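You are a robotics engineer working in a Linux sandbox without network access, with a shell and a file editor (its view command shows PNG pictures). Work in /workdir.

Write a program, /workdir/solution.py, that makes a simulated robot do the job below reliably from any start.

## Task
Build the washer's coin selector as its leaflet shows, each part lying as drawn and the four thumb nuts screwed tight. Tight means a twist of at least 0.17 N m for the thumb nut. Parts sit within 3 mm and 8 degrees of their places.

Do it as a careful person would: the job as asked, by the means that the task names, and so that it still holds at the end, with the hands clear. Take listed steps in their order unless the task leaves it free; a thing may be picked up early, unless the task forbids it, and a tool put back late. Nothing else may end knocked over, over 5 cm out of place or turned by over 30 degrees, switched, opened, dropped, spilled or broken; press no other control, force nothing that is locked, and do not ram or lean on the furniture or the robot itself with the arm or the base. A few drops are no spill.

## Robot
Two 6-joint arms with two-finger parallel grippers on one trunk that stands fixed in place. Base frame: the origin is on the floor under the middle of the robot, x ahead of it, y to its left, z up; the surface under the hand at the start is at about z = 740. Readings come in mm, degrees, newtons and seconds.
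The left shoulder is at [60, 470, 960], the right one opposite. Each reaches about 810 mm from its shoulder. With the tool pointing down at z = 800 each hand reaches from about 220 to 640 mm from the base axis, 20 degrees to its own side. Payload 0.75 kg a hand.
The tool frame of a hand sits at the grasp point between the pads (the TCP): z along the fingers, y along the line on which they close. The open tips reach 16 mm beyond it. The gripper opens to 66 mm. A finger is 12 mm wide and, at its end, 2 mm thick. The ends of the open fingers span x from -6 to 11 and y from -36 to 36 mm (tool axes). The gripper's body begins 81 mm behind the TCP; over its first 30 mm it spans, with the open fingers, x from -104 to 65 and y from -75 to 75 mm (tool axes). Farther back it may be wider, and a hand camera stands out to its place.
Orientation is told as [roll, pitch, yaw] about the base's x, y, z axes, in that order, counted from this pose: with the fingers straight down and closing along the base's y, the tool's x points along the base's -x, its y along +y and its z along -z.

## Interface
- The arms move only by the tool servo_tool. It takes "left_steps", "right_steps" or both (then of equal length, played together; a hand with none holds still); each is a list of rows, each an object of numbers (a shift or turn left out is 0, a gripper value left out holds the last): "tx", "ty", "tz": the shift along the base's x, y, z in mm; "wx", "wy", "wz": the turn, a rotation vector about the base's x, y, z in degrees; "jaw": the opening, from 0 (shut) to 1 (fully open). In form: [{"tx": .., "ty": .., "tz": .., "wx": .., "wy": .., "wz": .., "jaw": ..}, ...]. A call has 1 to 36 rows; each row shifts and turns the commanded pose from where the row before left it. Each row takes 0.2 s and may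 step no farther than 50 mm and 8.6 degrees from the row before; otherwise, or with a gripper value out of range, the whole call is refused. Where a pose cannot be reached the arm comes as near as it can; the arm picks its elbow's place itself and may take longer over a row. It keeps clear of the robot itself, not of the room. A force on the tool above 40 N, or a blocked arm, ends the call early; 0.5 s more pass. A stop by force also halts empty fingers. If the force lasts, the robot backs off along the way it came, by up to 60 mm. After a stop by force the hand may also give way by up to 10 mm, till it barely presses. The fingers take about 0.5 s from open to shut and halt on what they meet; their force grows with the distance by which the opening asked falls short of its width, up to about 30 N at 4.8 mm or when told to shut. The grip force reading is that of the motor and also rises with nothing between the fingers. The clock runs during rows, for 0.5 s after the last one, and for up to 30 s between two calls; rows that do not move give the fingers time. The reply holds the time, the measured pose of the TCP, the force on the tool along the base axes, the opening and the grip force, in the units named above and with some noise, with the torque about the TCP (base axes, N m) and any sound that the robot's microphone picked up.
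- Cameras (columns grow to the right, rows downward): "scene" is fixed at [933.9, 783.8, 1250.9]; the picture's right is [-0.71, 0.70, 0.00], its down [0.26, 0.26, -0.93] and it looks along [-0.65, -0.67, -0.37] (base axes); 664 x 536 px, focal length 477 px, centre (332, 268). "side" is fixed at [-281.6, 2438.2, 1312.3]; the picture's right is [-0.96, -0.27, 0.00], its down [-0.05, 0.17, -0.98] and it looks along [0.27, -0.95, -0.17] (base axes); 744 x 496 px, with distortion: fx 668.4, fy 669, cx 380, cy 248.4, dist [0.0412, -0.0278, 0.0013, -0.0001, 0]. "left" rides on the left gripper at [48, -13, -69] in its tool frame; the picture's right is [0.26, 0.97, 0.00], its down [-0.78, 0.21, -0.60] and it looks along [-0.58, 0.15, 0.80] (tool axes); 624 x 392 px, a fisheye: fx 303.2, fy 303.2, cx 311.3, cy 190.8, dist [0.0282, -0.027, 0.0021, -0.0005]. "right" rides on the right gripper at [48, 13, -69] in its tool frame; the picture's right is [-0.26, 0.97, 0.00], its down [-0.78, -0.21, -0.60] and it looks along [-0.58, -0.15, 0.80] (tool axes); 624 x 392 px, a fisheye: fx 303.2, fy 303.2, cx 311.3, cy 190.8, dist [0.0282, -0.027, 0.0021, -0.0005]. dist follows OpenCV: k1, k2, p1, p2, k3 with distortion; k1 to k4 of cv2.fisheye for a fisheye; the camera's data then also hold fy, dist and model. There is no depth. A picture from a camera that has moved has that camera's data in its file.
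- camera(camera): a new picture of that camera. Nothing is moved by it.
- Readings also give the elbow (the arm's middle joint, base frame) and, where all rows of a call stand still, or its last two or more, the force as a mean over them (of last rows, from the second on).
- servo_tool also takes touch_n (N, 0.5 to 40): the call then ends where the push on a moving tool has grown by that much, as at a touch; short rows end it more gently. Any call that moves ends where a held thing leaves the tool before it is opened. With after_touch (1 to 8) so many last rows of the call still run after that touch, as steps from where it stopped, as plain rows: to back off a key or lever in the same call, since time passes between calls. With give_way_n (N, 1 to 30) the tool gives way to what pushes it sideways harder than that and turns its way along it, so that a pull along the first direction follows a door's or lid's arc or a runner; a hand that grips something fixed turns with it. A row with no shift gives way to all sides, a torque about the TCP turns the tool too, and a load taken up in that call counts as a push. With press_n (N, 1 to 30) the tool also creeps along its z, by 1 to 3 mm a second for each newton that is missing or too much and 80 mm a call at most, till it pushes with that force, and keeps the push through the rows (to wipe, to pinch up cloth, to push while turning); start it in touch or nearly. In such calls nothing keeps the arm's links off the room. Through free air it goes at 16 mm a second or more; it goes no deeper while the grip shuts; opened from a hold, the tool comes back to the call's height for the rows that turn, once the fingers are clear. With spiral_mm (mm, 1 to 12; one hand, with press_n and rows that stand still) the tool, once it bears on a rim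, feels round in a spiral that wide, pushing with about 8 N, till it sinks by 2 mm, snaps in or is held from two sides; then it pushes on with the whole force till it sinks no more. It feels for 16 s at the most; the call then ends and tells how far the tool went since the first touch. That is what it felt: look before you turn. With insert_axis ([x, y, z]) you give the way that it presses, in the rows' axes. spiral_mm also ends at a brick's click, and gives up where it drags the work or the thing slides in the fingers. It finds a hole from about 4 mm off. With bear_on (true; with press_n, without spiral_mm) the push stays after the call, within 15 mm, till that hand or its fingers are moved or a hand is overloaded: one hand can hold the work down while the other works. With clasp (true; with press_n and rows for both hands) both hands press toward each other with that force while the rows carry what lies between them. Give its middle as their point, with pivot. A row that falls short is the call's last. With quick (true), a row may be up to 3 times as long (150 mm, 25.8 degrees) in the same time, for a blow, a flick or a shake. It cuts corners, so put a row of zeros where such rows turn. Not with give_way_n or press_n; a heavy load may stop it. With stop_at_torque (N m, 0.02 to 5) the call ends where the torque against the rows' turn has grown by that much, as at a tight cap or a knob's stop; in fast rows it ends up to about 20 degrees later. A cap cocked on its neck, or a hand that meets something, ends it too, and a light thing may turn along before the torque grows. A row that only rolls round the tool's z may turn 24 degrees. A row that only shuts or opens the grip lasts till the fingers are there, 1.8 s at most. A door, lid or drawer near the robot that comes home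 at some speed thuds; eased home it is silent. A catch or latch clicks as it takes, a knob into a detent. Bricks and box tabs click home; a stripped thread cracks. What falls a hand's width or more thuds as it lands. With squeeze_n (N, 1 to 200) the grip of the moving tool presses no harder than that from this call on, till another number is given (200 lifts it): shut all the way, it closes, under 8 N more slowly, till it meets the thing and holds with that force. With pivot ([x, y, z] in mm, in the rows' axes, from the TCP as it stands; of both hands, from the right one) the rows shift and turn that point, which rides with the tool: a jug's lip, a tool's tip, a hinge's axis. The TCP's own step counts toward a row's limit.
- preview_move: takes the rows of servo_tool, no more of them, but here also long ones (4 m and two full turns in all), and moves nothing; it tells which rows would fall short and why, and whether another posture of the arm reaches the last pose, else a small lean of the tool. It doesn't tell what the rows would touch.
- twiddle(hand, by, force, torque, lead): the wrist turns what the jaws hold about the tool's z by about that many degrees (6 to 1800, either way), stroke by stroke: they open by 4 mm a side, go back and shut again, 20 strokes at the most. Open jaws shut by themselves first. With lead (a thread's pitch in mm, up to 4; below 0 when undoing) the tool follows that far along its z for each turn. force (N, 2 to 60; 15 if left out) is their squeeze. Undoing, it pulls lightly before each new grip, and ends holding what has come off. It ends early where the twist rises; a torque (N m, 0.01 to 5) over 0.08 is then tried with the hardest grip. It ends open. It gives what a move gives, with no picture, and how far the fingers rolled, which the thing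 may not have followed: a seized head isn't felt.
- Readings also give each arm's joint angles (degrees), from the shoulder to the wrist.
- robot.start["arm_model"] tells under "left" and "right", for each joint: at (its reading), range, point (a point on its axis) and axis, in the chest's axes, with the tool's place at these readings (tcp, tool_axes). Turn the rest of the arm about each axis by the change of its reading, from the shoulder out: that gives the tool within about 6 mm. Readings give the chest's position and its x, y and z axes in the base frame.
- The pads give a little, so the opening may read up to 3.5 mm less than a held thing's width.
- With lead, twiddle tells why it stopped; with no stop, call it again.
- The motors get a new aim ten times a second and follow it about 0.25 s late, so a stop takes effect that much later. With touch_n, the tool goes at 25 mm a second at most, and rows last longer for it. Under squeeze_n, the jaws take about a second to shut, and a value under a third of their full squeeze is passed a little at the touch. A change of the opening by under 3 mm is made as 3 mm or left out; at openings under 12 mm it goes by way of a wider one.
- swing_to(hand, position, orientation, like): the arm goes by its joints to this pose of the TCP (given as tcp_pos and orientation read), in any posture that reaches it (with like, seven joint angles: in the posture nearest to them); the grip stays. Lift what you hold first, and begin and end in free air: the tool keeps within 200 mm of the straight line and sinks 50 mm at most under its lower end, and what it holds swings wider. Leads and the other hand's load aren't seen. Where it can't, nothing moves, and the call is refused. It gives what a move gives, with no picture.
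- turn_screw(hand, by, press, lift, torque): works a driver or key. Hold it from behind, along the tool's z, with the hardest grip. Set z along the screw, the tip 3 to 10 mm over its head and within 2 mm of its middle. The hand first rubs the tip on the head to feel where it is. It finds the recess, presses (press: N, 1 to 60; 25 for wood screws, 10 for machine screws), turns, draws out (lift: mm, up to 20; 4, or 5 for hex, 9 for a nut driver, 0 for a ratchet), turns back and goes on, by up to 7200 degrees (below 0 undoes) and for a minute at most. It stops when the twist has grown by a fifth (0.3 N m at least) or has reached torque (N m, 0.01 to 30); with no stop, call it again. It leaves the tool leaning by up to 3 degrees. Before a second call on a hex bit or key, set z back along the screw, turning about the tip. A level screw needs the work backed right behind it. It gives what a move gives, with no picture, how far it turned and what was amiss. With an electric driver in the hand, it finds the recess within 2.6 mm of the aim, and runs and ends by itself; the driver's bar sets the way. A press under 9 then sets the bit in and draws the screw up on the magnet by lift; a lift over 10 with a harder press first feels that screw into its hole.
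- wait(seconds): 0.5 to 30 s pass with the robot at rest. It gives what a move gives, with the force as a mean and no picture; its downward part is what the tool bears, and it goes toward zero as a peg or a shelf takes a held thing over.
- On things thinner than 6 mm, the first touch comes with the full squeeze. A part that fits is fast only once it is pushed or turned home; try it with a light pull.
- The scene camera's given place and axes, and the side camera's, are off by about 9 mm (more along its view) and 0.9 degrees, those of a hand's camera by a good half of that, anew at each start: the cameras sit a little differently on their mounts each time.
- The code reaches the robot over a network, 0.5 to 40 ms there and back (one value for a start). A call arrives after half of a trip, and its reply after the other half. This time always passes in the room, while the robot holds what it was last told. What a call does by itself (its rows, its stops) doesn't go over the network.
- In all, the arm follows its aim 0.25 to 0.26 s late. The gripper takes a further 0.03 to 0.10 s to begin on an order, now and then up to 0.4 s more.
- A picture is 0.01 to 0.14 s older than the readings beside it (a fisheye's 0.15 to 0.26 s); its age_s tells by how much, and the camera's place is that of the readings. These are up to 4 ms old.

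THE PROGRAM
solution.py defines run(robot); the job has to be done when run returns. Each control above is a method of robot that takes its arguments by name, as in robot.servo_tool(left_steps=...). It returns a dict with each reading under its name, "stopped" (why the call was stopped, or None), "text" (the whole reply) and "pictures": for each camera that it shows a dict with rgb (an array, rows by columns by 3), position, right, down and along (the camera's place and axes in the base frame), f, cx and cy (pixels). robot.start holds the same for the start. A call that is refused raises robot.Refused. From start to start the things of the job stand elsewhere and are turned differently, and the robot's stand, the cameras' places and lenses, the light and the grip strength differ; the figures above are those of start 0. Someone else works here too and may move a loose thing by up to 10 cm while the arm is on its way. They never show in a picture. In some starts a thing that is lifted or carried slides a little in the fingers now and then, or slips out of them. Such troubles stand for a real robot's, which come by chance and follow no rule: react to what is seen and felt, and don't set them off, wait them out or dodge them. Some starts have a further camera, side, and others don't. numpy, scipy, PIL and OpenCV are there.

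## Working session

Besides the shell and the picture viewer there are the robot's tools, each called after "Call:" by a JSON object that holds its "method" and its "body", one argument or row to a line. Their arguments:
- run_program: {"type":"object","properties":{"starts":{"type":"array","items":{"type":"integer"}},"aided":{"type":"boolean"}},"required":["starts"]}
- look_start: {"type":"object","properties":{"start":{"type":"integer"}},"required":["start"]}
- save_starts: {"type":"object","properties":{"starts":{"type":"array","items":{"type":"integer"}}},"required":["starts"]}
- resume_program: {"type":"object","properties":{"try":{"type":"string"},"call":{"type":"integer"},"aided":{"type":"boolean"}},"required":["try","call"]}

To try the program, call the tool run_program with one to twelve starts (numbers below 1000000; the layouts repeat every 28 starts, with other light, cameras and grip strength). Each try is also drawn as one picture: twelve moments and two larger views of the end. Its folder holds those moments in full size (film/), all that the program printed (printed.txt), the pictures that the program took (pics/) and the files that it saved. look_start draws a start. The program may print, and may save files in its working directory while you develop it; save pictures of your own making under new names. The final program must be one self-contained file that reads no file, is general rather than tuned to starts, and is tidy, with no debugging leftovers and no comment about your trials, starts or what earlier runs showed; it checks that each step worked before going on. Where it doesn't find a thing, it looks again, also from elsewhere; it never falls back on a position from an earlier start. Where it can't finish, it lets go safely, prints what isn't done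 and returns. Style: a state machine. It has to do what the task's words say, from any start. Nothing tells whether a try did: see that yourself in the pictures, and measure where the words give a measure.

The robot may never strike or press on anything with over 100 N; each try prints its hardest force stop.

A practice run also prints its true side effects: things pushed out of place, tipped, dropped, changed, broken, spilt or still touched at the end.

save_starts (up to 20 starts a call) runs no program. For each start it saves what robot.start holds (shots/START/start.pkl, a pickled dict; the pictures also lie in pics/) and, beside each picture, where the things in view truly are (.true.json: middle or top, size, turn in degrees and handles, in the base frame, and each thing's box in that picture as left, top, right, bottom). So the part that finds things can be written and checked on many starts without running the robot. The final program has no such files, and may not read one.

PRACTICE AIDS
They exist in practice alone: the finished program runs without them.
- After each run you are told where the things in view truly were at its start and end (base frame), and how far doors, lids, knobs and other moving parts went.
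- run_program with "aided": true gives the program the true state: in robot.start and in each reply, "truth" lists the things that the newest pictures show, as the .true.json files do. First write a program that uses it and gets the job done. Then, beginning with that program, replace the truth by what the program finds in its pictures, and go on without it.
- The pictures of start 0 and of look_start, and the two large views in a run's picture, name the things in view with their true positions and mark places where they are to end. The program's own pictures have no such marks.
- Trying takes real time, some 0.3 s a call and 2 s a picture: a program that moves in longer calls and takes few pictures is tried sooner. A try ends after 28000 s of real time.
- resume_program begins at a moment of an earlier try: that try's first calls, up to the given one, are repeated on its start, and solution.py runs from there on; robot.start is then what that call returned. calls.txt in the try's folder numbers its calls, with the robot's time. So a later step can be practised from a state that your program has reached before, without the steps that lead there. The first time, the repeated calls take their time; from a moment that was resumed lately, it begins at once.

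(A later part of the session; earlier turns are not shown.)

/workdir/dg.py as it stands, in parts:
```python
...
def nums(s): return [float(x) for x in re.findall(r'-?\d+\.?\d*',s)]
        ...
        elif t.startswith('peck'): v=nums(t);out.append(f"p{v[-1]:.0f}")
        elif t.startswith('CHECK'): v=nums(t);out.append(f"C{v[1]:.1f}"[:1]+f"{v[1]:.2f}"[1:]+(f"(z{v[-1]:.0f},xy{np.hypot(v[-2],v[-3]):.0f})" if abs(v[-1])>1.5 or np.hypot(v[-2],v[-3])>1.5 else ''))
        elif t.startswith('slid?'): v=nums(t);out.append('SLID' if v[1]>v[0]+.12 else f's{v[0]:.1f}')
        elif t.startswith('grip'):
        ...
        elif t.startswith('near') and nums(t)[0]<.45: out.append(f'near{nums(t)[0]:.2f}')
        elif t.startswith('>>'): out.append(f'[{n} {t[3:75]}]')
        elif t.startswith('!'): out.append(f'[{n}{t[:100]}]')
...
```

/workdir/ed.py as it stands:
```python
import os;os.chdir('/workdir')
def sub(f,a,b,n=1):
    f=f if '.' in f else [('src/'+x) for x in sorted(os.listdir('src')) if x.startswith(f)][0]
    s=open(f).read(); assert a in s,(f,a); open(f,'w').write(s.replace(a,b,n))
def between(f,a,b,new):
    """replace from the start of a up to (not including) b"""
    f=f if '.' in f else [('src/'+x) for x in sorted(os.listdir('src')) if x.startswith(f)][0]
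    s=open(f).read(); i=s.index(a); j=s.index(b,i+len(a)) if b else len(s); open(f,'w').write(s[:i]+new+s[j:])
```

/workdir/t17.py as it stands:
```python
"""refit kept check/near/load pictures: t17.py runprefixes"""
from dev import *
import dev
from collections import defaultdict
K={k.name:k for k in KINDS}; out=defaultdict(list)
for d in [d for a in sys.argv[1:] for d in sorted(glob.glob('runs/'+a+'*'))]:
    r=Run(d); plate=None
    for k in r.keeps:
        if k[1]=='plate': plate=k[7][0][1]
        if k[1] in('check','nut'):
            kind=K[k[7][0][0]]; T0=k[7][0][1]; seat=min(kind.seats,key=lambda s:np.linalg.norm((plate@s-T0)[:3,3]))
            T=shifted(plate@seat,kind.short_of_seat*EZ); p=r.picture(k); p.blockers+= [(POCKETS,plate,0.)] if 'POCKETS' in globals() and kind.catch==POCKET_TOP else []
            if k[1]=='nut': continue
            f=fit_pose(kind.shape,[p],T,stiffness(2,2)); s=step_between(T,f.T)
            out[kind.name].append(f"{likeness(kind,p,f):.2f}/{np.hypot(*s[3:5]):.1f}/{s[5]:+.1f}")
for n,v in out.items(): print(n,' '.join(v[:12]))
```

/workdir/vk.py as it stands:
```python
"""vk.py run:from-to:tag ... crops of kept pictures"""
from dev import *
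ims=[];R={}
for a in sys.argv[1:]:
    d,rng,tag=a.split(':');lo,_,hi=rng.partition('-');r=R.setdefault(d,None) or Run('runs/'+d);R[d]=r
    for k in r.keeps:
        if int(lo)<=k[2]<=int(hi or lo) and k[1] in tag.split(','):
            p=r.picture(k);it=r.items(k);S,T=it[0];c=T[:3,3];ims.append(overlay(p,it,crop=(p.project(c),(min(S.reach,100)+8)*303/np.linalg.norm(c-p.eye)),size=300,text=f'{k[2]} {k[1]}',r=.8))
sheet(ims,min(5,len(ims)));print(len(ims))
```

Call:
{"method": "run_program", "body": {
  "starts": [5,6,10,16,19,27]
}}

```text
start 5: the program ran to its end; ended at 2015 s after 1241 calls; force stops 0; side effects: none; picture: runs/028_start5/film.png
truly, at the start (base frame, mm): long coin ramp middle [369.0, -147.0, 758.0], turned -145.0 degrees; short coin ramp middle [396.0, -284.0, 758.0], turned 169.0 degrees; parting wedge middle [313.0, 111.0, 758.0], turned 136.0 degrees; brake magnet middle [546.0, -80.0, 758.0], turned -85.0 degrees; gauge roller middle [598.0, -251.0, 758.0], turned -14.0 degrees; bounce anvil middle [569.0, -372.0, 758.0], turned -16.0 degrees; coin cradle middle [634.0, -136.0, 747.0], turned -96.0 degrees; return lever middle [613.0, -328.0, 758.0], turned 96.0 degrees; counting switch middle [472.0, -203.0, 758.0], turned -118.0 degrees; selector cover middle [540.0, 325.0, 776.0], turned -90.0 degrees; cover spacer middle [299.0, -20.0, 759.0], turned -136.0 degrees; cover spacer middle [342.0, 52.0, 759.0], turned 156.0 degrees; cover spacer middle [311.0, 320.0, 759.0], turned 139.0 degrees; cover spacer middle [390.0, 397.0, 759.0], turned -113.0 degrees; thumb nut middle [383.0, 84.0, 757.0], turned 161.0 degrees; thumb nut middle [385.0, 152.0, 757.0], turned 37.0 degrees
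truly, at the end (base frame, mm): long coin ramp middle [506.0, 75.0, 768.0], turned -106.0 degrees; short coin ramp middle [463.0, 5.0, 768.0], turned -73.0 degrees; parting wedge middle [430.0, 44.0, 768.0], turned -92.0 degrees; brake magnet middle [530.0, 35.0, 768.0], turned -75.0 degrees; gauge roller middle [506.0, 8.0, 768.0], turned 70.0 degrees; bounce anvil middle [487.0, -39.0, 768.0], turned -92.0 degrees; coin cradle middle [464.0, 66.0, 768.0], turned -92.0 degrees; return lever middle [471.0, 130.0, 768.0], turned -91.0 degrees; counting switch middle [431.0, -2.0, 768.0], turned -91.0 degrees; selector cover middle [476.0, 42.0, 788.0], turned 89.0 degrees; cover spacer middle [527.0, -42.0, 769.0], turned 84.0 degrees; cover spacer middle [421.0, -39.0, 769.0], turned 171.0 degrees; cover spacer middle [532.0, 124.0, 769.0], turned -121.0 degrees; cover spacer middle [425.0, 127.0, 769.0], turned -174.0 degrees; thumb nut middle [532.0, 124.0, 787.0], turned 98.0 degrees; thumb nut middle [421.0, -39.0, 787.0], turned -47.0 degrees
Not done: nut not fitted, nut not tight
MB 461 calls 1241 real 4338 cpu 92

start 6: the program ran to its end; ended at 1674 s after 1099 calls; force stops 0; side effects: none; picture: runs/028_start6/film.png
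truly, at the start (base frame, mm): long coin ramp middle [524.0, -256.0, 758.0], turned -101.0 degrees; short coin ramp middle [592.0, -445.0, 758.0], turned 151.0 degrees; parting wedge middle [345.0, -128.0, 758.0], turned 90.0 degrees; brake magnet middle [366.0, -78.0, 758.0], turned 166.0 degrees; gauge roller middle [620.0, -383.0, 758.0], turned 23.0 degrees; bounce anvil middle [439.0, -396.0, 758.0], turned -125.0 degrees; coin cradle middle [621.0, -162.0, 758.0], turned 160.0 degrees; return lever middle [351.0, -301.0, 758.0], turned -53.0 degrees; counting switch middle [522.0, -129.0, 758.0], turned -29.0 degrees; selector cover middle [590.0, 275.0, 776.0], turned -90.0 degrees; cover spacer middle [380.0, 136.0, 759.0], turned -117.0 degrees; cover spacer middle [565.0, 120.0, 759.0], turned 66.0 degrees; cover spacer middle [410.0, 308.0, 759.0], turned 35.0 degrees; cover spacer middle [388.0, 440.0, 759.0], turned 0.0 degrees; thumb nut middle [421.0, -20.0, 757.0], turned 124.0 degrees; thumb nut middle [642.0, 67.0, 757.0], turned 167.0 degrees
truly, at the end (base frame, mm): long coin ramp middle [563.0, 33.0, 768.0], turned -104.0 degrees; short coin ramp middle [523.0, -39.0, 768.0], turned 109.0 degrees; parting wedge middle [487.0, -1.0, 768.0], turned -90.0 degrees; brake magnet middle [587.0, -6.0, 768.0], turned -52.0 degrees; gauge roller middle [565.0, -35.0, 768.0], turned 47.0 degrees; bounce anvil middle [547.0, -82.0, 768.0], turned 91.0 degrees; coin cradle middle [521.0, 22.0, 768.0], turned -90.0 degrees; return lever middle [526.0, 86.0, 768.0], turned -91.0 degrees; counting switch middle [490.0, -47.0, 768.0], turned -89.0 degrees; selector cover middle [534.0, 0.0, 788.0], turned -89.0 degrees; cover spacer middle [589.0,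 -83.0, 769.0], turned -173.0 degrees; cover spacer middle [586.0, 83.0, 769.0], turned 129.0 degrees; cover spacer middle [483.0, -84.0, 769.0], turned -78.0 degrees; cover spacer middle [481.0, 81.0, 769.0], turned 49.0 degrees; thumb nut middle [482.0, -84.0, 789.0], turned -59.0 degrees; thumb nut middle [642.0, 67.0, 757.0], turned 167.0 degrees
Not done: nut not fitted, nut not fitted, nut not tight
MB 460 calls 1099 real 3565 cpu 83

start 10: the program ran to its end; ended at 711 s after 470 calls; force stops 0; side effects: none; picture: runs/028_start10/film.png
truly, at the start (base frame, mm): long coin ramp middle [644.0, -140.0, 747.0], turned 91.0 degrees; short coin ramp middle [565.0, -371.0, 758.0], turned 38.0 degrees; parting wedge middle [374.0, -259.0, 758.0], turned -64.0 degrees; brake magnet middle [326.0, -309.0, 758.0], turned 154.0 degrees; gauge roller middle [377.0, -395.0, 758.0], turned -116.0 degrees; bounce anvil middle [527.0, -444.0, 758.0], turned -79.0 degrees; coin cradle middle [398.0, -200.0, 758.0], turned 33.0 degrees; return lever middle [416.0, -366.0, 758.0], turned 83.0 degrees; counting switch middle [435.0, -253.0, 758.0], turned -159.0 degrees; selector cover middle [540.0, 225.0, 776.0], turned -90.0 degrees; cover spacer middle [612.0, 63.0, 759.0], turned 69.0 degrees; cover spacer middle [655.0, 74.0, 748.0], turned 29.0 degrees; cover spacer middle [382.0, 258.0, 759.0], turned -48.0 degrees; cover spacer middle [386.0, 366.0, 759.0], turned 20.0 degrees; thumb nut middle [379.0, -46.0, 757.0], turned 34.0 degrees; thumb nut middle [315.0, 54.0, 757.0], turned 33.0 degrees
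truly, at the end (base frame, mm): long coin ramp middle [512.0, -18.0, 768.0], turned 76.0 degrees; short coin ramp middle [472.0, -89.0, 768.0], turned 108.0 degrees; parting wedge middle [437.0, -50.0, 768.0], turned -90.0 degrees; brake magnet middle [538.0, -56.0, 768.0], turned 76.0 degrees; gauge roller middle [514.0, -85.0, 768.0], turned 124.0 degrees; bounce anvil middle [496.0, -133.0, 768.0], turned -90.0 degrees; coin cradle middle [471.0, -28.0, 768.0], turned -90.0 degrees; return lever middle [476.0, 36.0, 768.0], turned -90.0 degrees; counting switch middle [440.0, -97.0, 768.0], turned -90.0 degrees; selector cover middle [540.0, 225.0, 776.0], turned -90.0 degrees; cover spacer middle [537.0, -134.0, 769.0], turned 52.0 degrees; cover spacer middle [659.0, 11.0, 748.0], turned 27.0 degrees; cover spacer middle [538.0, 33.0, 769.0], turned -176.0 degrees; cover spacer middle [432.0, 33.0, 769.0], turned 36.0 degrees; thumb nut middle [379.0, -46.0, 757.0], turned 34.0 degrees; thumb nut middle [315.0, 54.0, 757.0], turned 33.0 degrees
Not done: spacer not fitted, cover not fitted, nut not fitted, nut not fitted, nut not fitted, nut not fitted
MB 461 calls 470 real 1365 cpu 46

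start 16: the program ran to its end; ended at 1469 s after 1058 calls; force stops 11, the hardest at 45 N; side effects: none; picture: runs/028_start16/film.png
truly, at the start (base frame, mm): long coin ramp middle [612.0, 81.0, 758.0], turned 140.0 degrees; short coin ramp middle [445.0, -313.0, 758.0], turned -100.0 degrees; parting wedge middle [638.0, -125.0, 747.0], turned -16.0 degrees; brake magnet middle [536.0, -201.0, 758.0], turned 104.0 degrees; gauge roller middle [450.0, -253.0, 758.0], turned 106.0 degrees; bounce anvil middle [359.0, -282.0, 758.0], turned -32.0 degrees; coin cradle middle [353.0, 182.0, 758.0], turned 74.0 degrees; return lever middle [502.0, -364.0, 758.0], turned -7.0 degrees; counting switch middle [525.0, -102.0, 758.0], turned -148.0 degrees; selector cover middle [540.0, 325.0, 776.0], turned -90.0 degrees; cover spacer middle [597.0, -43.0, 759.0], turned 153.0 degrees; cover spacer middle [395.0, 95.0, 759.0], turned -60.0 degrees; cover spacer middle [296.0, 372.0, 759.0], turned -38.0 degrees; cover spacer middle [365.0, 472.0, 759.0], turned -78.0 degrees; thumb nut middle [416.0, 215.0, 757.0], turned 78.0 degrees; thumb nut middle [319.0, 103.0, 757.0], turned -27.0 degrees
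truly, at the end (base frame, mm): long coin ramp middle [515.0, 82.0, 768.0], turned 76.0 degrees; short coin ramp middle [475.0, 10.0, 768.0], turned 108.0 degrees; parting wedge middle [440.0, 48.0, 768.0], turned -90.0 degrees; brake magnet middle [539.0, 42.0, 768.0], turned 61.0 degrees; gauge roller middle [517.0, 14.0, 768.0], turned 47.0 degrees; bounce anvil middle [499.0, -34.0, 768.0], turned 91.0 degrees; coin cradle middle [473.0, 71.0, 768.0], turned -91.0 degrees; return lever middle [479.0, 136.0, 768.0], turned -91.0 degrees; counting switch middle [442.0, 2.0, 768.0], turned -90.0 degrees; selector cover middle [486.0, 49.0, 788.0], turned -90.0 degrees; cover spacer middle [539.0, -35.0, 769.0], turned 155.0 degrees; cover spacer middle [434.0, 131.0, 769.0], turned 26.0 degrees; cover spacer middle [540.0, 131.0, 769.0], turned 64.0 degrees; cover spacer middle [434.0, -34.0, 769.0], turned 131.0 degrees; thumb nut middle [418.0, 217.0, 757.0], turned 80.0 degrees; thumb nut middle [320.0, 103.0, 757.0], turned -27.0 degrees
Not done: nut not fitted, nut not fitted, nut not fitted, nut not fitted
MB 457 calls 1058 real 3399 cpu 87

start 19: the program ran to its end; ended at 1778 s after 1085 calls; force stops 0; side effects: none; picture: runs/028_start19/film.png
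truly, at the start (base frame, mm): long coin ramp middle [372.0, -182.0, 758.0], turned 46.0 degrees; short coin ramp middle [535.0, -512.0, 758.0], turned 134.0 degrees; parting wedge middle [351.0, -324.0, 758.0], turned -10.0 degrees; brake magnet middle [424.0, -240.0, 758.0], turned -2.0 degrees; gauge roller middle [476.0, -402.0, 758.0], turned -31.0 degrees; bounce anvil middle [593.0, -477.0, 758.0], turned -138.0 degrees; coin cradle middle [649.0, -300.0, 747.0], turned -67.0 degrees; return lever middle [405.0, -467.0, 758.0], turned 140.0 degrees; counting switch middle [304.0, -7.0, 758.0], turned -154.0 degrees; selector cover middle [540.0, 175.0, 776.0], turned -90.0 degrees; cover spacer middle [451.0, 164.0, 759.0], turned -15.0 degrees; cover spacer middle [289.0, 155.0, 759.0], turned -133.0 degrees; cover spacer middle [397.0, 176.0, 759.0], turned -162.0 degrees; cover spacer middle [505.0, 307.0, 759.0], turned -132.0 degrees; thumb nut middle [293.0, 68.0, 757.0], turned 92.0 degrees; thumb nut middle [378.0, -15.0, 757.0], turned -21.0 degrees
truly, at the end (base frame, mm): long coin ramp middle [512.0, -68.0, 768.0], turned -103.0 degrees; short coin ramp middle [472.0, -139.0, 768.0], turned 108.0 degrees; parting wedge middle [437.0, -101.0, 768.0], turned -91.0 degrees; brake magnet middle [537.0, -107.0, 768.0], turned 24.0 degrees; gauge roller middle [514.0, -134.0, 768.0], turned -165.0 degrees; bounce anvil middle [496.0, -183.0, 768.0], turned -90.0 degrees; coin cradle middle [470.0, -78.0, 768.0], turned -91.0 degrees; return lever middle [476.0, -14.0, 768.0], turned -90.0 degrees; counting switch middle [440.0, -147.0, 768.0], turned -90.0 degrees; selector cover middle [483.0, -102.0, 788.0], turned -90.0 degrees; cover spacer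 middle [537.0, -18.0, 769.0], turned -117.0 degrees; cover spacer middle [537.0, -184.0, 769.0], turned 98.0 degrees; cover spacer middle [432.0, -183.0, 769.0], turned 110.0 degrees; cover spacer middle [431.0, -18.0, 769.0], turned -51.0 degrees; thumb nut middle [431.0, -184.0, 787.0], turned 16.0 degrees; thumb nut middle [537.0, -184.0, 787.0], turned 63.0 degrees
Not done: nut not fitted, nut not tight
MB 461 calls 1085 real 3940 cpu 79

start 27: the program ran to its end; ended at 2125 s after 1317 calls; force stops 0; side effects: none; picture: runs/028_start27/film.png
truly, at the start (base frame, mm): long coin ramp middle [396.0, -207.0, 758.0], turned -164.0 degrees; short coin ramp middle [521.0, -389.0, 758.0], turned -32.0 degrees; parting wedge middle [602.0, -231.0, 747.0], turned 23.0 degrees; brake magnet middle [274.0, -98.0, 758.0], turned 48.0 degrees; gauge roller middle [382.0, -412.0, 758.0], turned 34.0 degrees; bounce anvil middle [429.0, -403.0, 758.0], turned -87.0 degrees; coin cradle middle [536.0, 136.0, 758.0], turned 16.0 degrees; return lever middle [321.0, -342.0, 758.0], turned -7.0 degrees; counting switch middle [552.0, -60.0, 758.0], turned 137.0 degrees; selector cover middle [490.0, 275.0, 776.0], turned -90.0 degrees; cover spacer middle [276.0, 104.0, 759.0], turned -80.0 degrees; cover spacer middle [341.0, 48.0, 759.0], turned 52.0 degrees; cover spacer middle [580.0, 314.0, 748.0], turned 81.0 degrees; cover spacer middle [278.0, 336.0, 759.0], turned -150.0 degrees; thumb nut middle [307.0, -24.0, 757.0], turned 89.0 degrees; thumb nut middle [333.0, 150.0, 757.0], turned 86.0 degrees
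truly, at the end (base frame, mm): long coin ramp middle [451.0, 20.0, 768.0], turned 69.0 degrees; short coin ramp middle [401.0, -45.0, 768.0], turned 101.0 degrees; parting wedge middle [372.0, -3.0, 768.0], turned -97.0 degrees; brake magnet middle [470.0, -22.0, 768.0], turned 163.0 degrees; gauge roller middle [443.0, -46.0, 768.0], turned -149.0 degrees; bounce anvil middle [420.0, -91.0, 768.0], turned -98.0 degrees; coin cradle middle [408.0, 16.0, 768.0], turned -98.0 degrees; return lever middle [423.0, 79.0, 768.0], turned -98.0 degrees; counting switch middle [369.0, -48.0, 768.0], turned -98.0 degrees; selector cover middle [418.0, -9.0, 788.0], turned -98.0 degrees; cover spacer middle [460.0, -99.0, 769.0], turned -107.0 degrees; cover spacer middle [354.0, -84.0, 769.0], turned -121.0 degrees; cover spacer middle [377.0, 81.0, 769.0], turned 25.0 degrees; cover spacer middle [482.0, 67.0, 769.0], turned -128.0 degrees; thumb nut middle [460.0, -98.0, 787.0], turned -70.0 degrees; thumb nut middle [377.0, 80.0, 787.0], turned 61.0 degrees
Not done: nut not fitted
MB 461 calls 1317 real 4625 cpu 82
```

```bash
cd /workdir && python3 - <<'E'
from ed import *
between('dg.py',"        elif t.startswith('CHECK')","        elif t.startswith('slid?')",'''        elif t.startswith(('CHECK','INSPECT')):
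            v=nums(t);sc=v[-7];far=abs(v[-1]-6*('nut' in t and t[0]=='C'))>1.5 or np.hypot(v[-2],v[-3])>1.2 or np.linalg.norm(v[-6:-3])>3.5
            if t[0]=='C' or far or sc<.4: out.append(t[0]+(t.split()[1][:4] if t[0]=='I' else '')+f"{sc:.2f}"[1:]+(f"(z{v[-1]:.1f},xy{np.hypot(v[-2],v[-3]):.1f},a{np.linalg.norm(v[-6:-3]):.0f})" if far else ''))
''')
sub('dg.py',"elif t.startswith('>>'): out","elif t.startswith('>>') and 'torque' in t and 'tight' not in t and 0: pass\n        elif t.startswith('>>'): out")
E
python3 dg.py 028
```

```text
028_start10 (468) SURVEY |71 roller R5/5 p3 C.84 |103 shortr R0/0 p4 C.88 |132 longra R25/20 p1 C.82 |160 anvil R0/0 p0 C.86 |194 magnet R15/16 p-2 C.70 |231 wedge R0/0 p-0 C.81 |259 switch R0/0 p3 C.84 |293 lever R30/30 p4 C.75 |321 cradle R10/10 p3 C.78 |356 spacer L0/0 p28 C.69 |385 spacer L20/20 p24 C.70 |413 spacer L>31/18 SET_DOW |435 spacer R5/5 p27 C.63 FINISH 

028_start16 (1056) SURVEY |71 roller R24/25 p3 C.81 |105 shortr R15/15 p0 C.89 |140 longra L20/20 p5 C.90 |166 anvil R15/15 p-1 C.83 |198 magnet R>0/1 SET_DOW |215 magnet L15/15 p-0 C.76(z-0.9,xy0.7,a5) |251 wedge R>35/22 SET_DOW |271 wedge L0/0 p-0 C.82 |303 switch R10/10 seen0.06 SEARCH |312 switch R10/10 p3 C.86 |346 lever R>1/0 SET_DOW |362 lever L0/0 [376 servo_tool stopped in row 1 (left hand): the force on the tool passed it] GRIP0/58 |380 lever L1/1 p3 C.78 |411 cradle L0/0 p2 C.83 |445 spacer L0/0 p28 C.75 |470 spacer L5/5 p26 C.71 |501 spacer L15/15 p28 C.68 |535 spacer R30/30 p27 C.60 INSPECT Ianvi.83(z-1.4,xy0.5,a4) |583 cover L5/5 p9 C.61(z-1.5,xy0.6,a1) |612 nut L0/0 SLID p10 [644 servo_tool stopped in row 8 (left hand): the force on the tool passed it] FIND_PL |654 nut L0/0 SLIDx2 p21 [701 servo_tool stopped in row 8 (left hand): the force on the tool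 passed it] p21 [718 servo_tool stopped in row 9 (left hand): the force on the tool passed it] p22 [733 swing_to stopped (left hand): the force on the tool passed its limit at ] p22 [752 servo_tool stopped in row 7 (left hand): the force on the tool passed it] p22 [767 swing_to stopped (left hand): the force on the tool passed its limit at ] p22 SET_DOW |777 nut L0/0 SLIDx2 p22 [824 servo_tool stopped in row 9 (left hand): the force on the tool passed it] p23 [841 servo_tool stopped in row 7 (left hand): the force on the tool passed it] p23 [858 servo_tool stopped in row 8 (left hand): the force on the tool passed it] p23 p22 [892 servo_tool stopped in row 8 (left hand): the force on the tool passed it] p22 SET_DOW |901 nut L0/0 seen0.08 SEARCHx9 FINISH 

028_start19 (1082) SURVEY |71 roller R0/0 p4 C.80 |102 shortr R0/0 p3 C.89 |127 longra R10/10 p3 C.83 |161 anvil R10/10 p-1 C.76 |186 magnet R5/5 p1 C.66(z0.1,xy0.6,a5) |214 wedge R0/0 p-1 C.81 |245 switch R0/0 p4 C.86 |273 lever R10/10 p1 C.75 |311 cradle R15/15 p5 C.78 |339 spacer L10/10 p26 C.70 |374 spacer R25/25 p37x3 p25 C.56 |448 spacer L31/30 p25 C.69 |478 spacer L>0/0 SET_DOW |494 spacer R0/0 p28 C.47(z0.2,xy0.4,a5) INSPECT Ianvi.87(z-1.2,xy1.2,a4) |531 cover L>30/30 SET_DOW |548 cover R0/0 s0.5 p13 C.53 |580 nut R0/0 SLID p8 C.82 START_N [614! stroke right 288 0.20] TURN_NUx8 [685 servo_tool stopped in row 25 (right hand): the torque grew by the amount] NIP_UP [697! nip 6.11 3.03 friction 0.03 max 0.38] NIP_UP [708! nip 6.11 1.96 friction 0.03 max 0.35] |710 nut R5/5 p6 C.71 START_N [742! stroke right 288 0.19] TURN_NUx8 [825 servo_tool stopped in row 24 (right hand): the torque grew by the amount] NIP_UP [841! nip 6.09 0.74 friction 0.06 max 0.36] NIP_UP [849! nip 6.09 0.50 friction 0.06 max 0.28] |851 nut L10/10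 p9 C.64 START_N [887! stroke right 288 0.14] TURN_NUx8 [954 servo_tool stopped in row 25 (right hand): the torque grew by the amount] NIP_UP [969! nip 6.11 4.40 friction 0.03 max 0.32] NIP_UP C.72(z0.5,xy0.4,a2) START_N [982! stroke right 288 0.14] TURN_NU [991 servo_tool stopped in row 3 (right hand): the torque grew by the amount ] TURN_NU [999 servo_tool stopped in row 4 (right hand): the torque grew by the amount ] TURN_NU [1007 servo_tool stopped in row 4 (right hand): the torque grew by the amount ] TURN_NU [1019 servo_tool stopped in row 3 (right hand): the held thing left the tool; ] HINDERE START_N [1022! stroke right 288 0.13] TURN_NU [1028 servo_tool stopped in row 3 (right hand): the torque grew by the amount ] TURN_NU [1036 servo_tool stopped in row 3 (right hand): the torque grew by the amount ] TURN_NU C.70(z-0.4,xy0.6,a3) START_N [1056! stroke right 288 0.12] TURN_NU [1066 servo_tool stopped in row 4 (right hand): the held thing left the tool; ] HINDERE START_N [1069! stroke right 288 0.12] TURN_NU [1079 servo_tool stopped in row 4 (right hand): the held thing left the tool; ] HINDERE START_N FINISH 

028_start27 (1315) SURVEY |71 roller R4/5 seen0.17 SEARCH |79 roller R4/5 p2 C.76 |113 shortr R5/5 p3 C.84 |145 longra R20/20 p0 C.83 |179 anvil R1/0 p-0 C.84 SEARCH |211 magnet R14/14 p-1 C.65(z-0.2,xy0.9,a6) C.66(z-0.3,xy0.7,a6) |247 wedge R13/5 SET_DOW |266 wedge R0/0 p-1 C.81 |295 switch R20/20 p3 C.75 |326 lever R30/30 SLID p3 C.75 |357 cradle L0/0 p2 C.81 |394 spacer L2/2 p26 C.69 |425 spacer L0/1 p21 C.76 |453 spacer R5/5 SLID p29 C.67 |489 spacer R10/9 p27 C.54 INSPECT |527 cover L10/11 p8 C.59 |559 nut L0/0 p9 C.77 START_N [587! stroke left 288 0.22] TURN_NUx8 [661 servo_tool stopped in row 25 (left hand): the torque grew by the amount ] NIP_UP [690!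 nip 6.12 1.38 friction 0.04 max 0.27] NIP_UP [718! nip 6.12 1.18 friction 0.04 max 0.24] |720 nut R0/0 SLID p13 FIND_PL |757 nut R0/0 seen0.09 SEARCHx2 |809 nut R2/3 p10 C.82 START_N [834! stroke right 288 0.22] TURN_NUx8 [914 servo_tool stopped in row 23 (right hand): the torque grew by the amount] TURN_NU [925 servo_tool stopped in row 3 (right hand): the torque grew by the amount ] NIP_UP [954! nip 6.11 3.00 friction 0.06 max 0.28] NIP_UP [976! nip 6.11 3.15 friction 0.06 max 0.23] |978 nut L5/5 p8 C.75 START_N [1013! stroke left 176 12.04] TURN_NUx13 [1148 servo_tool stopped in row 9 (left hand): the torque grew by the amount a] NIP_UP [1161! nip 6.03 0.50 friction 0.01 max 0.31] NIP_UP [1174! nip 6.03 0.50 friction 0.01 max 0.36] |1176 nut L14/15 SLIDx2 p1 C.26(z5.9,xy0.2,a4) C.23(z6.0,xy0.3,a4) C.21 [1217! not home] SEARCHx5 FINISH 

028_start5 (1238) SURVEY |71 roller R25/25 p2 C.81 |99 shortr R15/16 seen0.07 SEARCH |107 shortr R15/16 p0 C.89 |132 longra R>0/0 SET_DOW |148 longra L10/10 p3 C.90 |182 anvil R15/15 p1 C.77 |218 magnet R36/35 p3 s0.5 p3x5 SET_DOW |308 magnet L15/15 p2 C.68 |343 wedge L1/0 p0 C.77 |368 switch R10/10 p1 C.58 |397 lever R>9/2 SET_DOW |419 lever L0/0 p2 C.73 |442 cradle R>30/14 SET_DOW |465 cradle L0/0 p1 C.80 |504 spacer L0/0 p22 C.75 |538 spacer L4/5 p27 C.67 |569 spacer R5/5 p27 C.63 |601 spacer R20/20 p30 C.59 INSPECT |639 cover L10/10 p8 C.61 |671 nut L0/0 p9 C.77 START_N [697! stroke left 288 0.12] TURN_NUx8 [771 servo_tool stopped in row 20 (left hand): the torque grew by the amount ] NIP_UP [785! nip 6.02 1.59 friction 0.07 max 0.43] NIP_UP [800! nip 6.02 1.56 friction 0.07 max 0.31] |802 nut L5/5 p9 C.60 START_N [839! stroke left 288 0.15] TURN_NUx6 C.62(z-1.2,xy1.1,a3) START_N [900! stroke left 288 0.16] TURN_NU C.61(z-0.6,xy0.7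,a2) START_N [909! stroke left 288 0.16] TURN_NUx3 [940 servo_tool stopped in row 22 (left hand): the torque grew by the amount ] NIP_UP [951! nip 2.05 1.00 friction 0.01 max 0.26] NIP_UP [962! nip 2.05 0.50 friction 0.01 max 0.34] |964 nut L15/15 s0.5 p7 C.74 START_N [994! stroke right 288 0.19] TURN_NUx7 C.64(z0.9,xy1.5,a4) START_N [1065! stroke right 288 0.19] TURN_NUx2 [1094 servo_tool stopped in row 25 (right hand): the torque grew by the amount] TURN_NU [1103 servo_tool stopped in row 4 (right hand): the held thing left the tool; ] HINDERE START_N [1106! stroke right 288 0.19] TURN_NU [1118 servo_tool stopped in row 4 (right hand): the torque grew by the amount ] TURN_NU [1126 servo_tool stopped in row 3 (right hand): the torque grew by the amount ] TURN_NU [1134 servo_tool stopped in row 4 (right hand): the torque grew by the amount ] TURN_NU [1142 servo_tool stopped in row 4 (right hand): the torque grew by the amount ] TURN_NU [1150 servo_tool stopped in row 4 (right hand): the torque grew by the amount ] TURN_NU C.62(z-2.3,xy0.4,a5) START_N [1164! stroke right 288 0.19] TURN_NU [1173 servo_tool stopped in row 4 (right hand): the torque grew by the amount ] TURN_NU [1181 servo_tool stopped in row 4 (right hand): the torque grew by the amount ] TURN_NU [1189 servo_tool stopped in row 2 (right hand): the torque grew by the amount ] TURN_NU [1197 servo_tool stopped in row 3 (right hand): the torque grew by the amount ] TURN_NU [1205 servo_tool stopped in row 3 (right hand): the torque grew by the amount ] TURN_NU [1213 servo_tool stopped in row 4 (right hand): the torque grew by the amount ] TURN_NU [1222 servo_tool stopped in row 4 (right hand): the held thing left the tool; ] HINDERE START_N [1225! stroke right 288 0.19] TURN_NU [1235 servo_tool stopped in row 4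 (right hand): the held thing left the tool; ] HINDERE START_N FINISH 

028_start6 (1097) SURVEY |71 roller R25/25 p1 C.86 |105 shortr R20/17 p1 C.93 |135 longra R35/35 p10 p1 C.92 |174 anvil R15/14 p-1 C.83 |212 magnet R35/36 p3x6 SET_DOW |302 magnet R35/35 p1 C.70(z-0.1,xy0.9,a6) |336 wedge R20/20 SLID p-9 C.74 |370 switch R5/5 p0 C.79 |401 lever R>10/10 SET_DOW |420 lever L10/10 GRIP0/58 |436 lever L5/6 p9 p5 C.78 |493 cradle R>25/13 SET_DOW |511 cradle L20/20 p1 C.80 |546 spacer L0/0 p26 C.71 |577 spacer L20/20 SLID p34 p20 C.65 |616 spacer L35/35 p24 C.74 |641 spacer R30/30 SET_DOW |658 spacer R20/20 p37x3 p23 C.32 INSPECT |723 cover L30/30 p8 C.62 |758 nut L20/20 near0.39 SET_DOW |774 nut L0/0 p9 C.65 START_N [810! stroke left 288 0.16] TURN_NUx8 [899 servo_tool stopped in row 22 (left hand): the torque grew by the amount ] NIP_UP [919! nip 6.06 0.95 friction 0.04 max 0.31] NIP_UP [936! nip 6.06 0.82 friction 0.04 max 0.33] |938 nut R0/0 p13 C.82 START_N [973! stroke right 288 0.16] TURN_NU C.78 START_N [985! stroke right 288 0.16] TURN_NUx2 C.82 START_N [1014! stroke right 288 0.16] TURN_NUx4 C.82(z1.8,xy0.9,a5) START_N [1062! stroke right 288 0.16] TURN_NU C.80(z3.1,xy0.6,a3) START_N [1074! stroke right 288 0.16] TURN_NUx2 C.82(z1.6,xy0.7,a3) START_N FINISH 
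```

```bash
cd /workdir && awk -F'[][]' '$2>=612 && $2<=702' runs/028_start16/notes.txt | grep -v -e down -e sight | cut -c1-170; python3 vk.py 028_start16:612-700:near,load >/dev/null
```

```text
[612]   CHECK cover 2 0.61 [ 0.06  0.54 -0.09 -0.36 -0.43 -1.53]
[612] == choose cover left
[612]   plan nut left cost 0.00 seat leans 0.01 0.20 width 25 [341.71 323.09 757.76]
[612] == approach nut left
[614]   seen 0.75 [-0.43 -0.24 -0.    1.14  0.53  3.24]
[614] == grasp nut left
[618]   near 0.75 0.57 [ 0.22  0.04  1.55 -0.48  1.    0.7 ]
[621]   near 0.77 0.64 [ 0.21  0.06 -1.05 -0.43 -0.14  0.21]
[622]   grip 23.90 of 25 21.90 [ 0.09  0.27 -0.05 -1.06  0.04 -0.33]
[624]   load 0.76 0.65 [ 0.37  0.1  -0.   -0.21 -0.45 -0.42] [ 3.8  -0.45 14.42]
[624] == carry nut left
[624] == insert nut left
[626]   load 0.69 0.52 [ 0.57  0.6  -0.    0.11 -0.13 -0.29] [ 3.91 -0.58 14.13]
[629]   load 0.74 0.55 [ 0.36  0.31 -0.    0.1  -0.08 -0.29] [ 3.9  -0.53 14.13]
[632]   load 0.69 0.49 [ 0.6   0.88 -0.01  0.12 -0.09 -0.24] [ 3.92 -0.54 14.18]
[635]   load 0.73 0.52 [ 0.16  1.97 -0.    0.03 -0.08  0.2 ] [ 3.83 -0.53 14.61]
[638]   load 0.75 0.53 [ 0.22  4.19  0.    0.19 -0.02  0.26] [ 3.99 -0.47 14.68]
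[641]   load 0.75 0.64 [0.03 8.82 0.02 0.19 0.11 0.97] [ 3.98 -0.35 15.39]
[643]   slid? 0.17 0.73 [-0.44 35.23  0.22  0.04  0.51  2.49]
[643]   load 0.73 0.43 [0. 0. 0. 0. 0. 0.] [ 3.84  0.06 16.91]
[643]   peck 0 [-25.41  -6.59  -0.95  -0.5    3.     9.56]
[644]    >> servo_tool stopped in row 8 (left hand): the force on the tool passed its limit at 40 N (the readings are from after the stop); the commanded pose is now the 
[644]   home [-0.37 -0.27 -0.57 -0.29  0.59 10.17]
[647] == check nut left
[650] == find_plate nut left
[652]   plate 0.34 563 [  5.4   -3.47  -5.08 -13.71   5.57  -4.71]
[654]   plate 0.44 504 [  0.46   0.49  -7.43 -13.56   7.16   0.83]
[654] == choose nut left
[654]   plan nut left cost 0.00 seat leans 0.04 0.23 width 25 [406.77 216.7  757.87]
[654] == approach nut left
[656]   seen 0.77 [-0.52 -0.37 -0.    1.22  0.85  3.29]
[656] == grasp nut left
[660]   near 0.81 0.66 [ 0.22  0.07  0.63 -0.4   0.79  0.29]
[663]   near 0.82 0.72 [ 0.28  0.1  -0.62 -0.23  0.05 -0.23]
[664]   grip 23.90 of 25 21.80 [-0.13  0.35 -0.13 -1.36 -0.09  0.18]
[666]   load 0.77 0.63 [-0.1  -0.22  0.   -0.51 -0.47 -0.23] [ 3.18 -0.47 15.36]
[666] == carry nut left
[666] == insert nut left
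[668]   load 0.69 0.50 [ 0.23  0.56 -0.    0.18  0.03 -0.22] [ 3.36 -0.44 15.14]
[671]   load 0.71 0.52 [ 0.1   0.36 -0.   -0.12 -0.02  0.15] [ 3.06 -0.49 15.51]
[674]   load 0.69 0.54 [ 0.02 -0.11 -0.   -0.34  0.18 -0.85] [ 2.84 -0.29 14.51]
[677]   load 0.71 0.56 [-0.21 -0.71 -0.   -0.56  0.29 -0.96] [ 2.62 -0.17 14.4 ]
[680]   load 0.68 0.47 [-0.25 -1.63 -0.   -0.96  0.28 -1.76] [ 2.22 -0.19 13.6 ]
[683]   slid? 0.34 0.53 [ 0.1  -1.03 -0.08 -0.38 -0.03 -6.14]
[683]   load 0.53 0.37 [0. 0. 0. 0. 0. 0.] [ 2.8  -0.5   9.22]
[685]   slid? 0.34 0.66 [-0.04 -1.23 -0.09 -0.96  0.21 -2.23]
[685]   load 0.66 0.45 [0. 0. 0. 0. 0. 0.] [ 1.85 -0.29  6.99]
[685]   peck 0 [-0.78  1.76  0.35  0.35 -1.42 21.19]
[688]   load 0.68 0.38 [-0.23  0.69 -0.08  0.34 -0.13 -0.63] [ 2.18 -0.41  6.36]
[691]   load 0.65 0.37 [-0.2   0.58 -0.2   0.31 -0.05 -0.53] [ 2.15 -0.34  6.46]
[694]   load 0.63 0.36 [-0.21 -0.07 -0.01  0.33 -0.1  -0.71] [ 2.18 -0.39  6.28]
[697]   load 0.68 0.43 [-0.25  0.03 -0.08  0.39 -0.11 -0.75] [ 2.23 -0.4   6.24]
[700]   load 0.66 0.42 [-0.1  -0.09 -0.11  0.43 -0.13 -0.87] [ 2.27 -0.42  6.12]
[701]    >> servo_tool stopped in row 8 (left hand): the force on the tool passed its limit at 42 N (the readings are from after the stop); the commanded pose is now the 
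[702]   load 0.68 0.38 [-0.19 -0.28 -0.01  0.3  -0.1  -0.62] [ 2.14 -0.39  6.37]
[702]   peck 0 [-0.74 -0.36 -0.32  1.71 -1.99 21.34]
```

View /workdir/pics/m1.png

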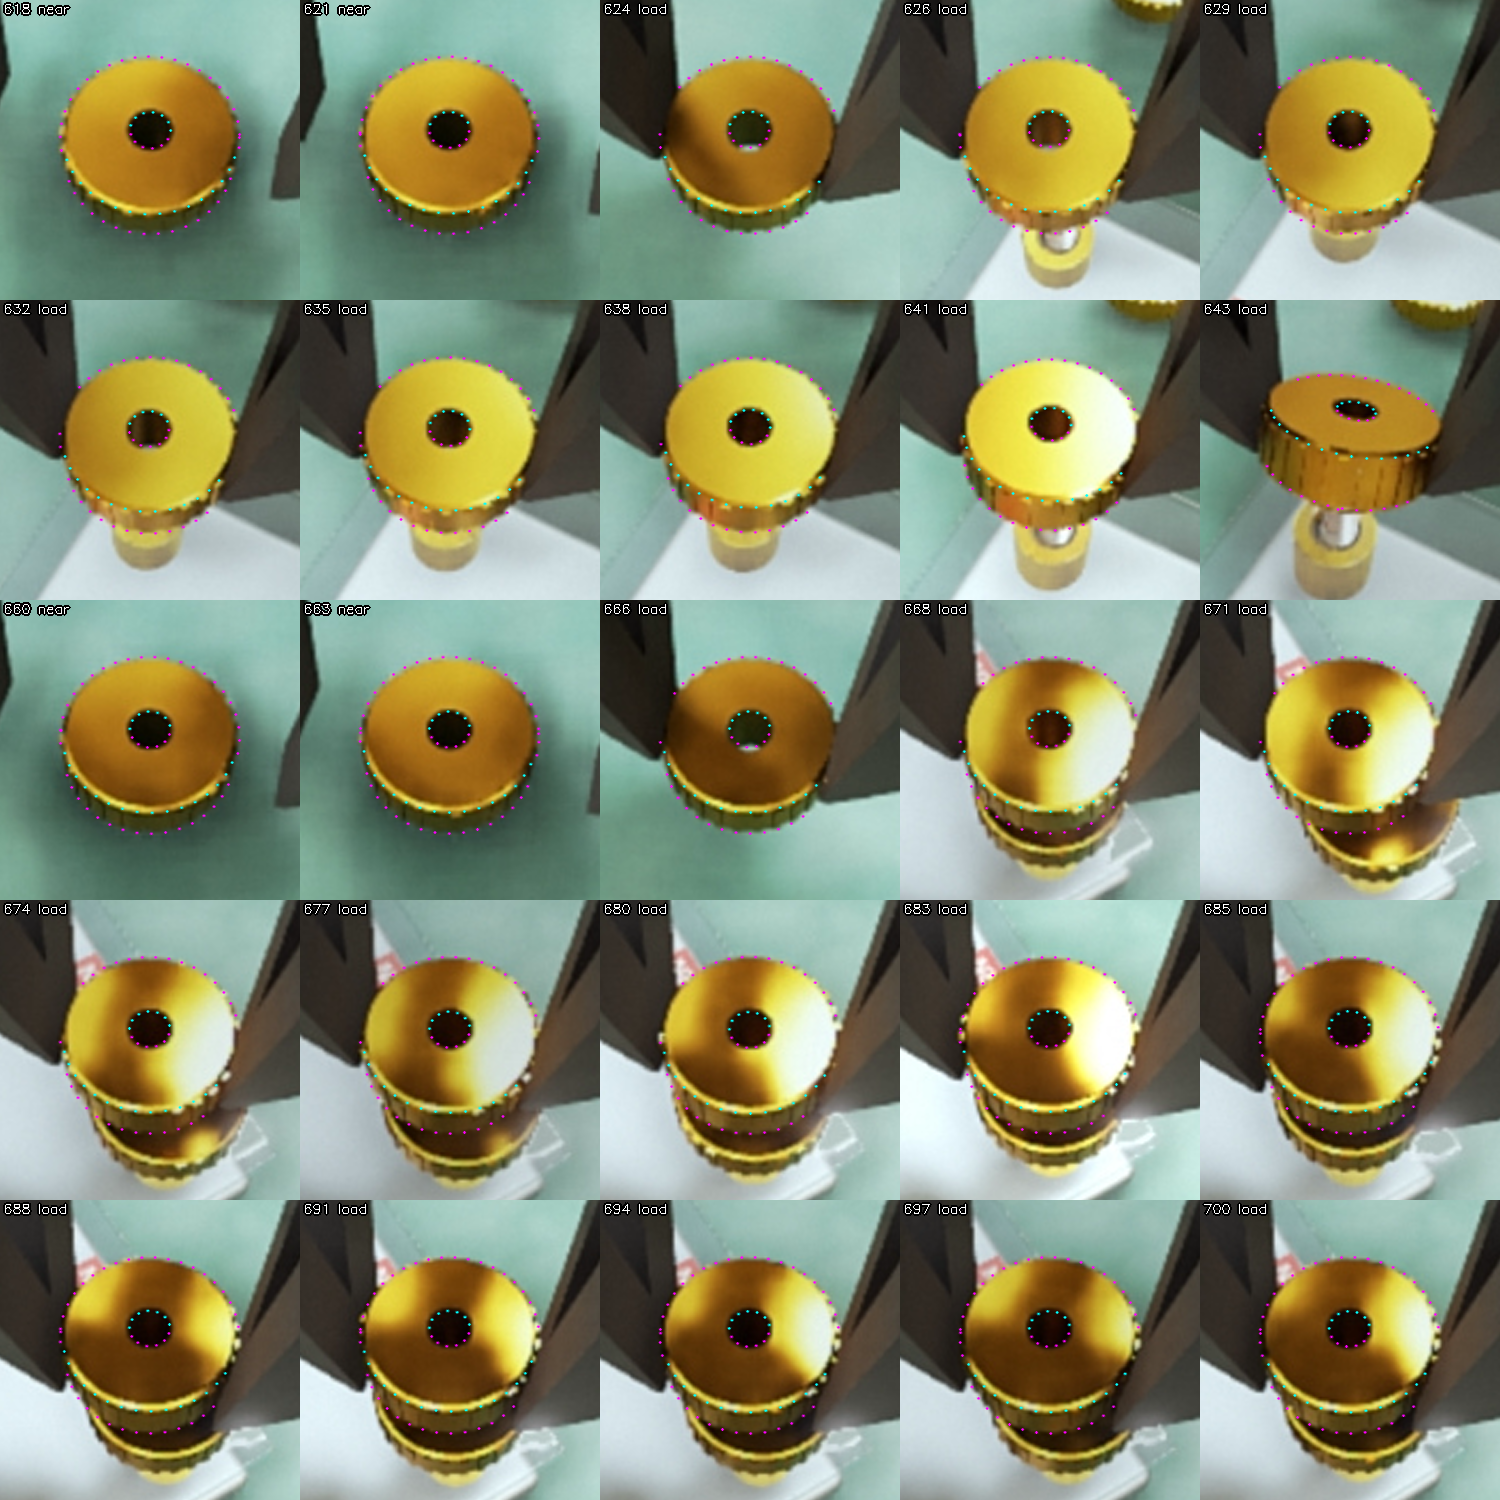

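```bash
cd /workdir && awk -F'[][]' '$2>=624 && $2<=644' runs/028_start16/notes.txt | grep -e down -e sight | cut -c1-170; echo; awk -F'[][]' '$2>=720 && $2<=757' runs/028_start27/notes.txt | cut -c1-130; for s in 5 6 16 19 27; do grep sight runs/028_start$s/notes.txt | awk '{print $3}' | awk '{a[NR]=$1} END{for(i=1;i<=NR;i+=12) printf "%s ",a[i]; print ""}'; done
```

```text
[626]   sight 0.84 84 [ 0.24 -1.28 -0.48 -1.05  0.19 -0.79]
[629]   down [-0.29 -0.17  0.11  1.42 -2.05 -0.23] trim [ 0.02 -0.21  0.35  0.1   0.15  0.07]
[629]   sight 0.81 92 [ 0.32 -0.91 -0.34 -0.9   0.01 -0.87]
[632]   down [-0.17 -0.09 -0.07  0.35 -1.15  1.37] trim [ 0.04 -0.17  0.45  0.14  0.11  0.03]
[632]   sight 0.83 91 [ 0.3  -1.35 -0.51 -1.24  0.03 -1.06]
[635]   down [-0.19 -0.11  0.09  0.52 -1.34  1.97] trim [ 0.07 -0.11  0.6   0.19  0.04  0.09]
[635]   sight 0.84 89 [ 0.28 -1.14 -0.42 -1.16 -0.14 -0.93]
[638]   down [-0.13 -0.17  0.06  0.73 -0.65 -0.26] trim [ 0.07 -0.14  0.63  0.17  0.16  0.14]
[638]   sight 0.84 88 [ 0.31 -1.22 -0.46 -1.09  0.19 -1.07]
[641]   down [ 0.02  0.33 -0.15 -1.43 -0.75  2.1 ] trim [ 0.12 -0.07  0.77  0.32 -0.2   0.02]
[641]   sight 0.84 83 [ 0.33 -1.37 -0.55 -1.23  0.01 -1.11]
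[643]   sight 0.86 79 [ 0.46 -1.01 -0.44 -1.17  0.06 -1.1 ]

[720] == choose nut left
[720]   plan nut right cost 0.04 seat leans 0.37 0.27 width 25 [308.24 -26.1  757.43]
[720] == approach nut left
[723]   seen 0.76 [-0.08 -0.05 -0.    0.42  0.6   1.48]
[723] == grasp nut right
[727]   down [-0.2  -0.04  0.17 -0.34  0.38 -0.21] trim [-0.1  -0.14  0.23  0.13 -0.23 -0.01]
[727]   near 0.78 0.63 [-0.37 -0.11 -5.21 -0.29 -0.14  0.34]
[728]   grip 23.50 of 25 22.20 [ 0.16  0.25 -0.04  0.38  0.07 -0.4 ]
[730]   load 0.88 0.71 [ 0.2  -1.14  0.    0.01  0.24 -0.86] [ 3.38  0.24 13.6 ]
[730] == carry nut right
[730] == insert nut right
[732]   load 0.75 0.47 [-0.21  0.77 -0.   -0.01  0.01  0.39] [ 3.37  0.26 13.98]
[732]   sight 0.66 195 [ 0.38  0.76 -0.43 -0.81  0.75 -0.98]
[735]   down [-0.04 -0.15 -0.13  2.3  -1.56  1.9 ] trim [ 0.2   0.02  0.3   0.11 -0.24  0.05]
[735]   load 0.75 0.59 [ 0.11  1.06  0.    0.15  0.05 -0.06] [ 3.53  0.29 13.54]
[735]   sight 0.69 174 [ 0.2   0.4  -0.46 -1.03  0.6  -0.67]
[738]   down [ 0.35 -0.16  0.05  0.32  1.58  0.1 ] trim [ 0.18  0.03  0.29  0.02 -0.03  0.08]
[738]   load 0.73 0.51 [-0.08  1.09 -0.   -0.09 -0.01  0.36] [ 3.28  0.23 13.96]
[738]   sight 0.69 177 [ 0.22  0.39 -0.43 -0.98  0.55 -0.39]
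[741]   down [-0.32  0.02  0.04  0.46 -0.95  0.46] trim [ 0.19 -0.06  0.52  0.15 -0.31  0.09]
[741]   load 0.75 0.57 [-0.02  1.76  0.   -0.16 -0.    0.02] [ 3.22  0.24 13.61]
[741]   sight 0.67 173 [ 0.24  0.45 -0.4  -0.59  0.46 -0.42]
[744]   down [ 0.31 -0.27  0.07  0.36  0.73 -0.67] trim [0.18 0.07 0.19 0.12 0.14 0.13]
[744]   load 0.74 0.54 [-0.29  3.22  0.01 -0.21 -0.01  0.17] [ 3.17  0.23 13.77]
[744]   sight 0.70 172 [ 0.3   0.43 -0.47 -0.64  0.38 -0.27]
[747]   down [-0.06  0.03 -0.18  0.07 -0.68  0.1 ] trim [0.21 0.1  0.13 0.13 0.12 0.05]
[747]   load 0.73 0.45 [-0.29  3.73  0.01 -0.29 -0.03  0.04] [ 3.08  0.22 13.64]
[747]   sight 0.67 166 [ 0.21  0.43 -0.41 -0.68  0.55 -0.65]
[749]   slid? 0.30 0.73 [-0.46 21.    0.08 -0.35  0.03 -3.75]
[749]   load 0.73 0.58 [0. 0. 0. 0. 0. 0.] [3.03 0.27 9.85]
[749]   sight 0.69 139 [ 0.56  0.44 -0.55 -1.21 -0.06 -0.43]
[749]   peck 0 [16.53 -4.89 -0.38  1.3   1.79 12.78]
[750]   home [  1.72  -1.58   0.14 -21.79 -13.18   8.91]
[752] == check nut right
[753]   sight 0.28 304 [ 0.4  -0.21 -6.43 -0.81 -3.75 10.35]
[753] == find_plate nut right
[755]   plate 0.42 600 [  0.     0.81  -6.66 -11.74  -8.57  -0.62]
[757]   plate 0.46 538 [ -0.51   0.22  -7.12 -11.93  -7.93  -0.78]
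[757] == choose nut right
[757]   plan nut right cost 0.00 seat leans 0.32 0.20 width 25 [308.38 -25.64 759.25]
[757] == approach nut right
0.63 0.52 0.61 0.61 0.62 0.74 0.66 0.70 0.70 0.57 0.62 0.79 0.77 0.60 0.55 0.55 0.54 0.62 0.54 0.52 
0.71 0.68 0.75 0.71 0.70 0.70 0.65 0.59 0.74 0.67 0.71 0.65 0.73 0.68 0.70 0.78 0.84 0.57 0.65 0.62 
0.65 0.62 0.69 0.77 0.63 0.68 0.66 0.70 0.74 0.81 0.86 0.66 0.62 0.64 0.70 0.70 0.67 
0.73 0.64 0.71 0.65 0.63 0.73 0.71 0.68 0.63 0.68 0.77 0.55 0.58 0.66 0.64 0.61 0.66 0.70 
0.65 0.60 0.60 0.68 0.50 0.64 0.63 0.73 0.55 0.59 0.81 0.77 0.69 0.53 0.55 0.62 0.77 0.76 0.65 
```

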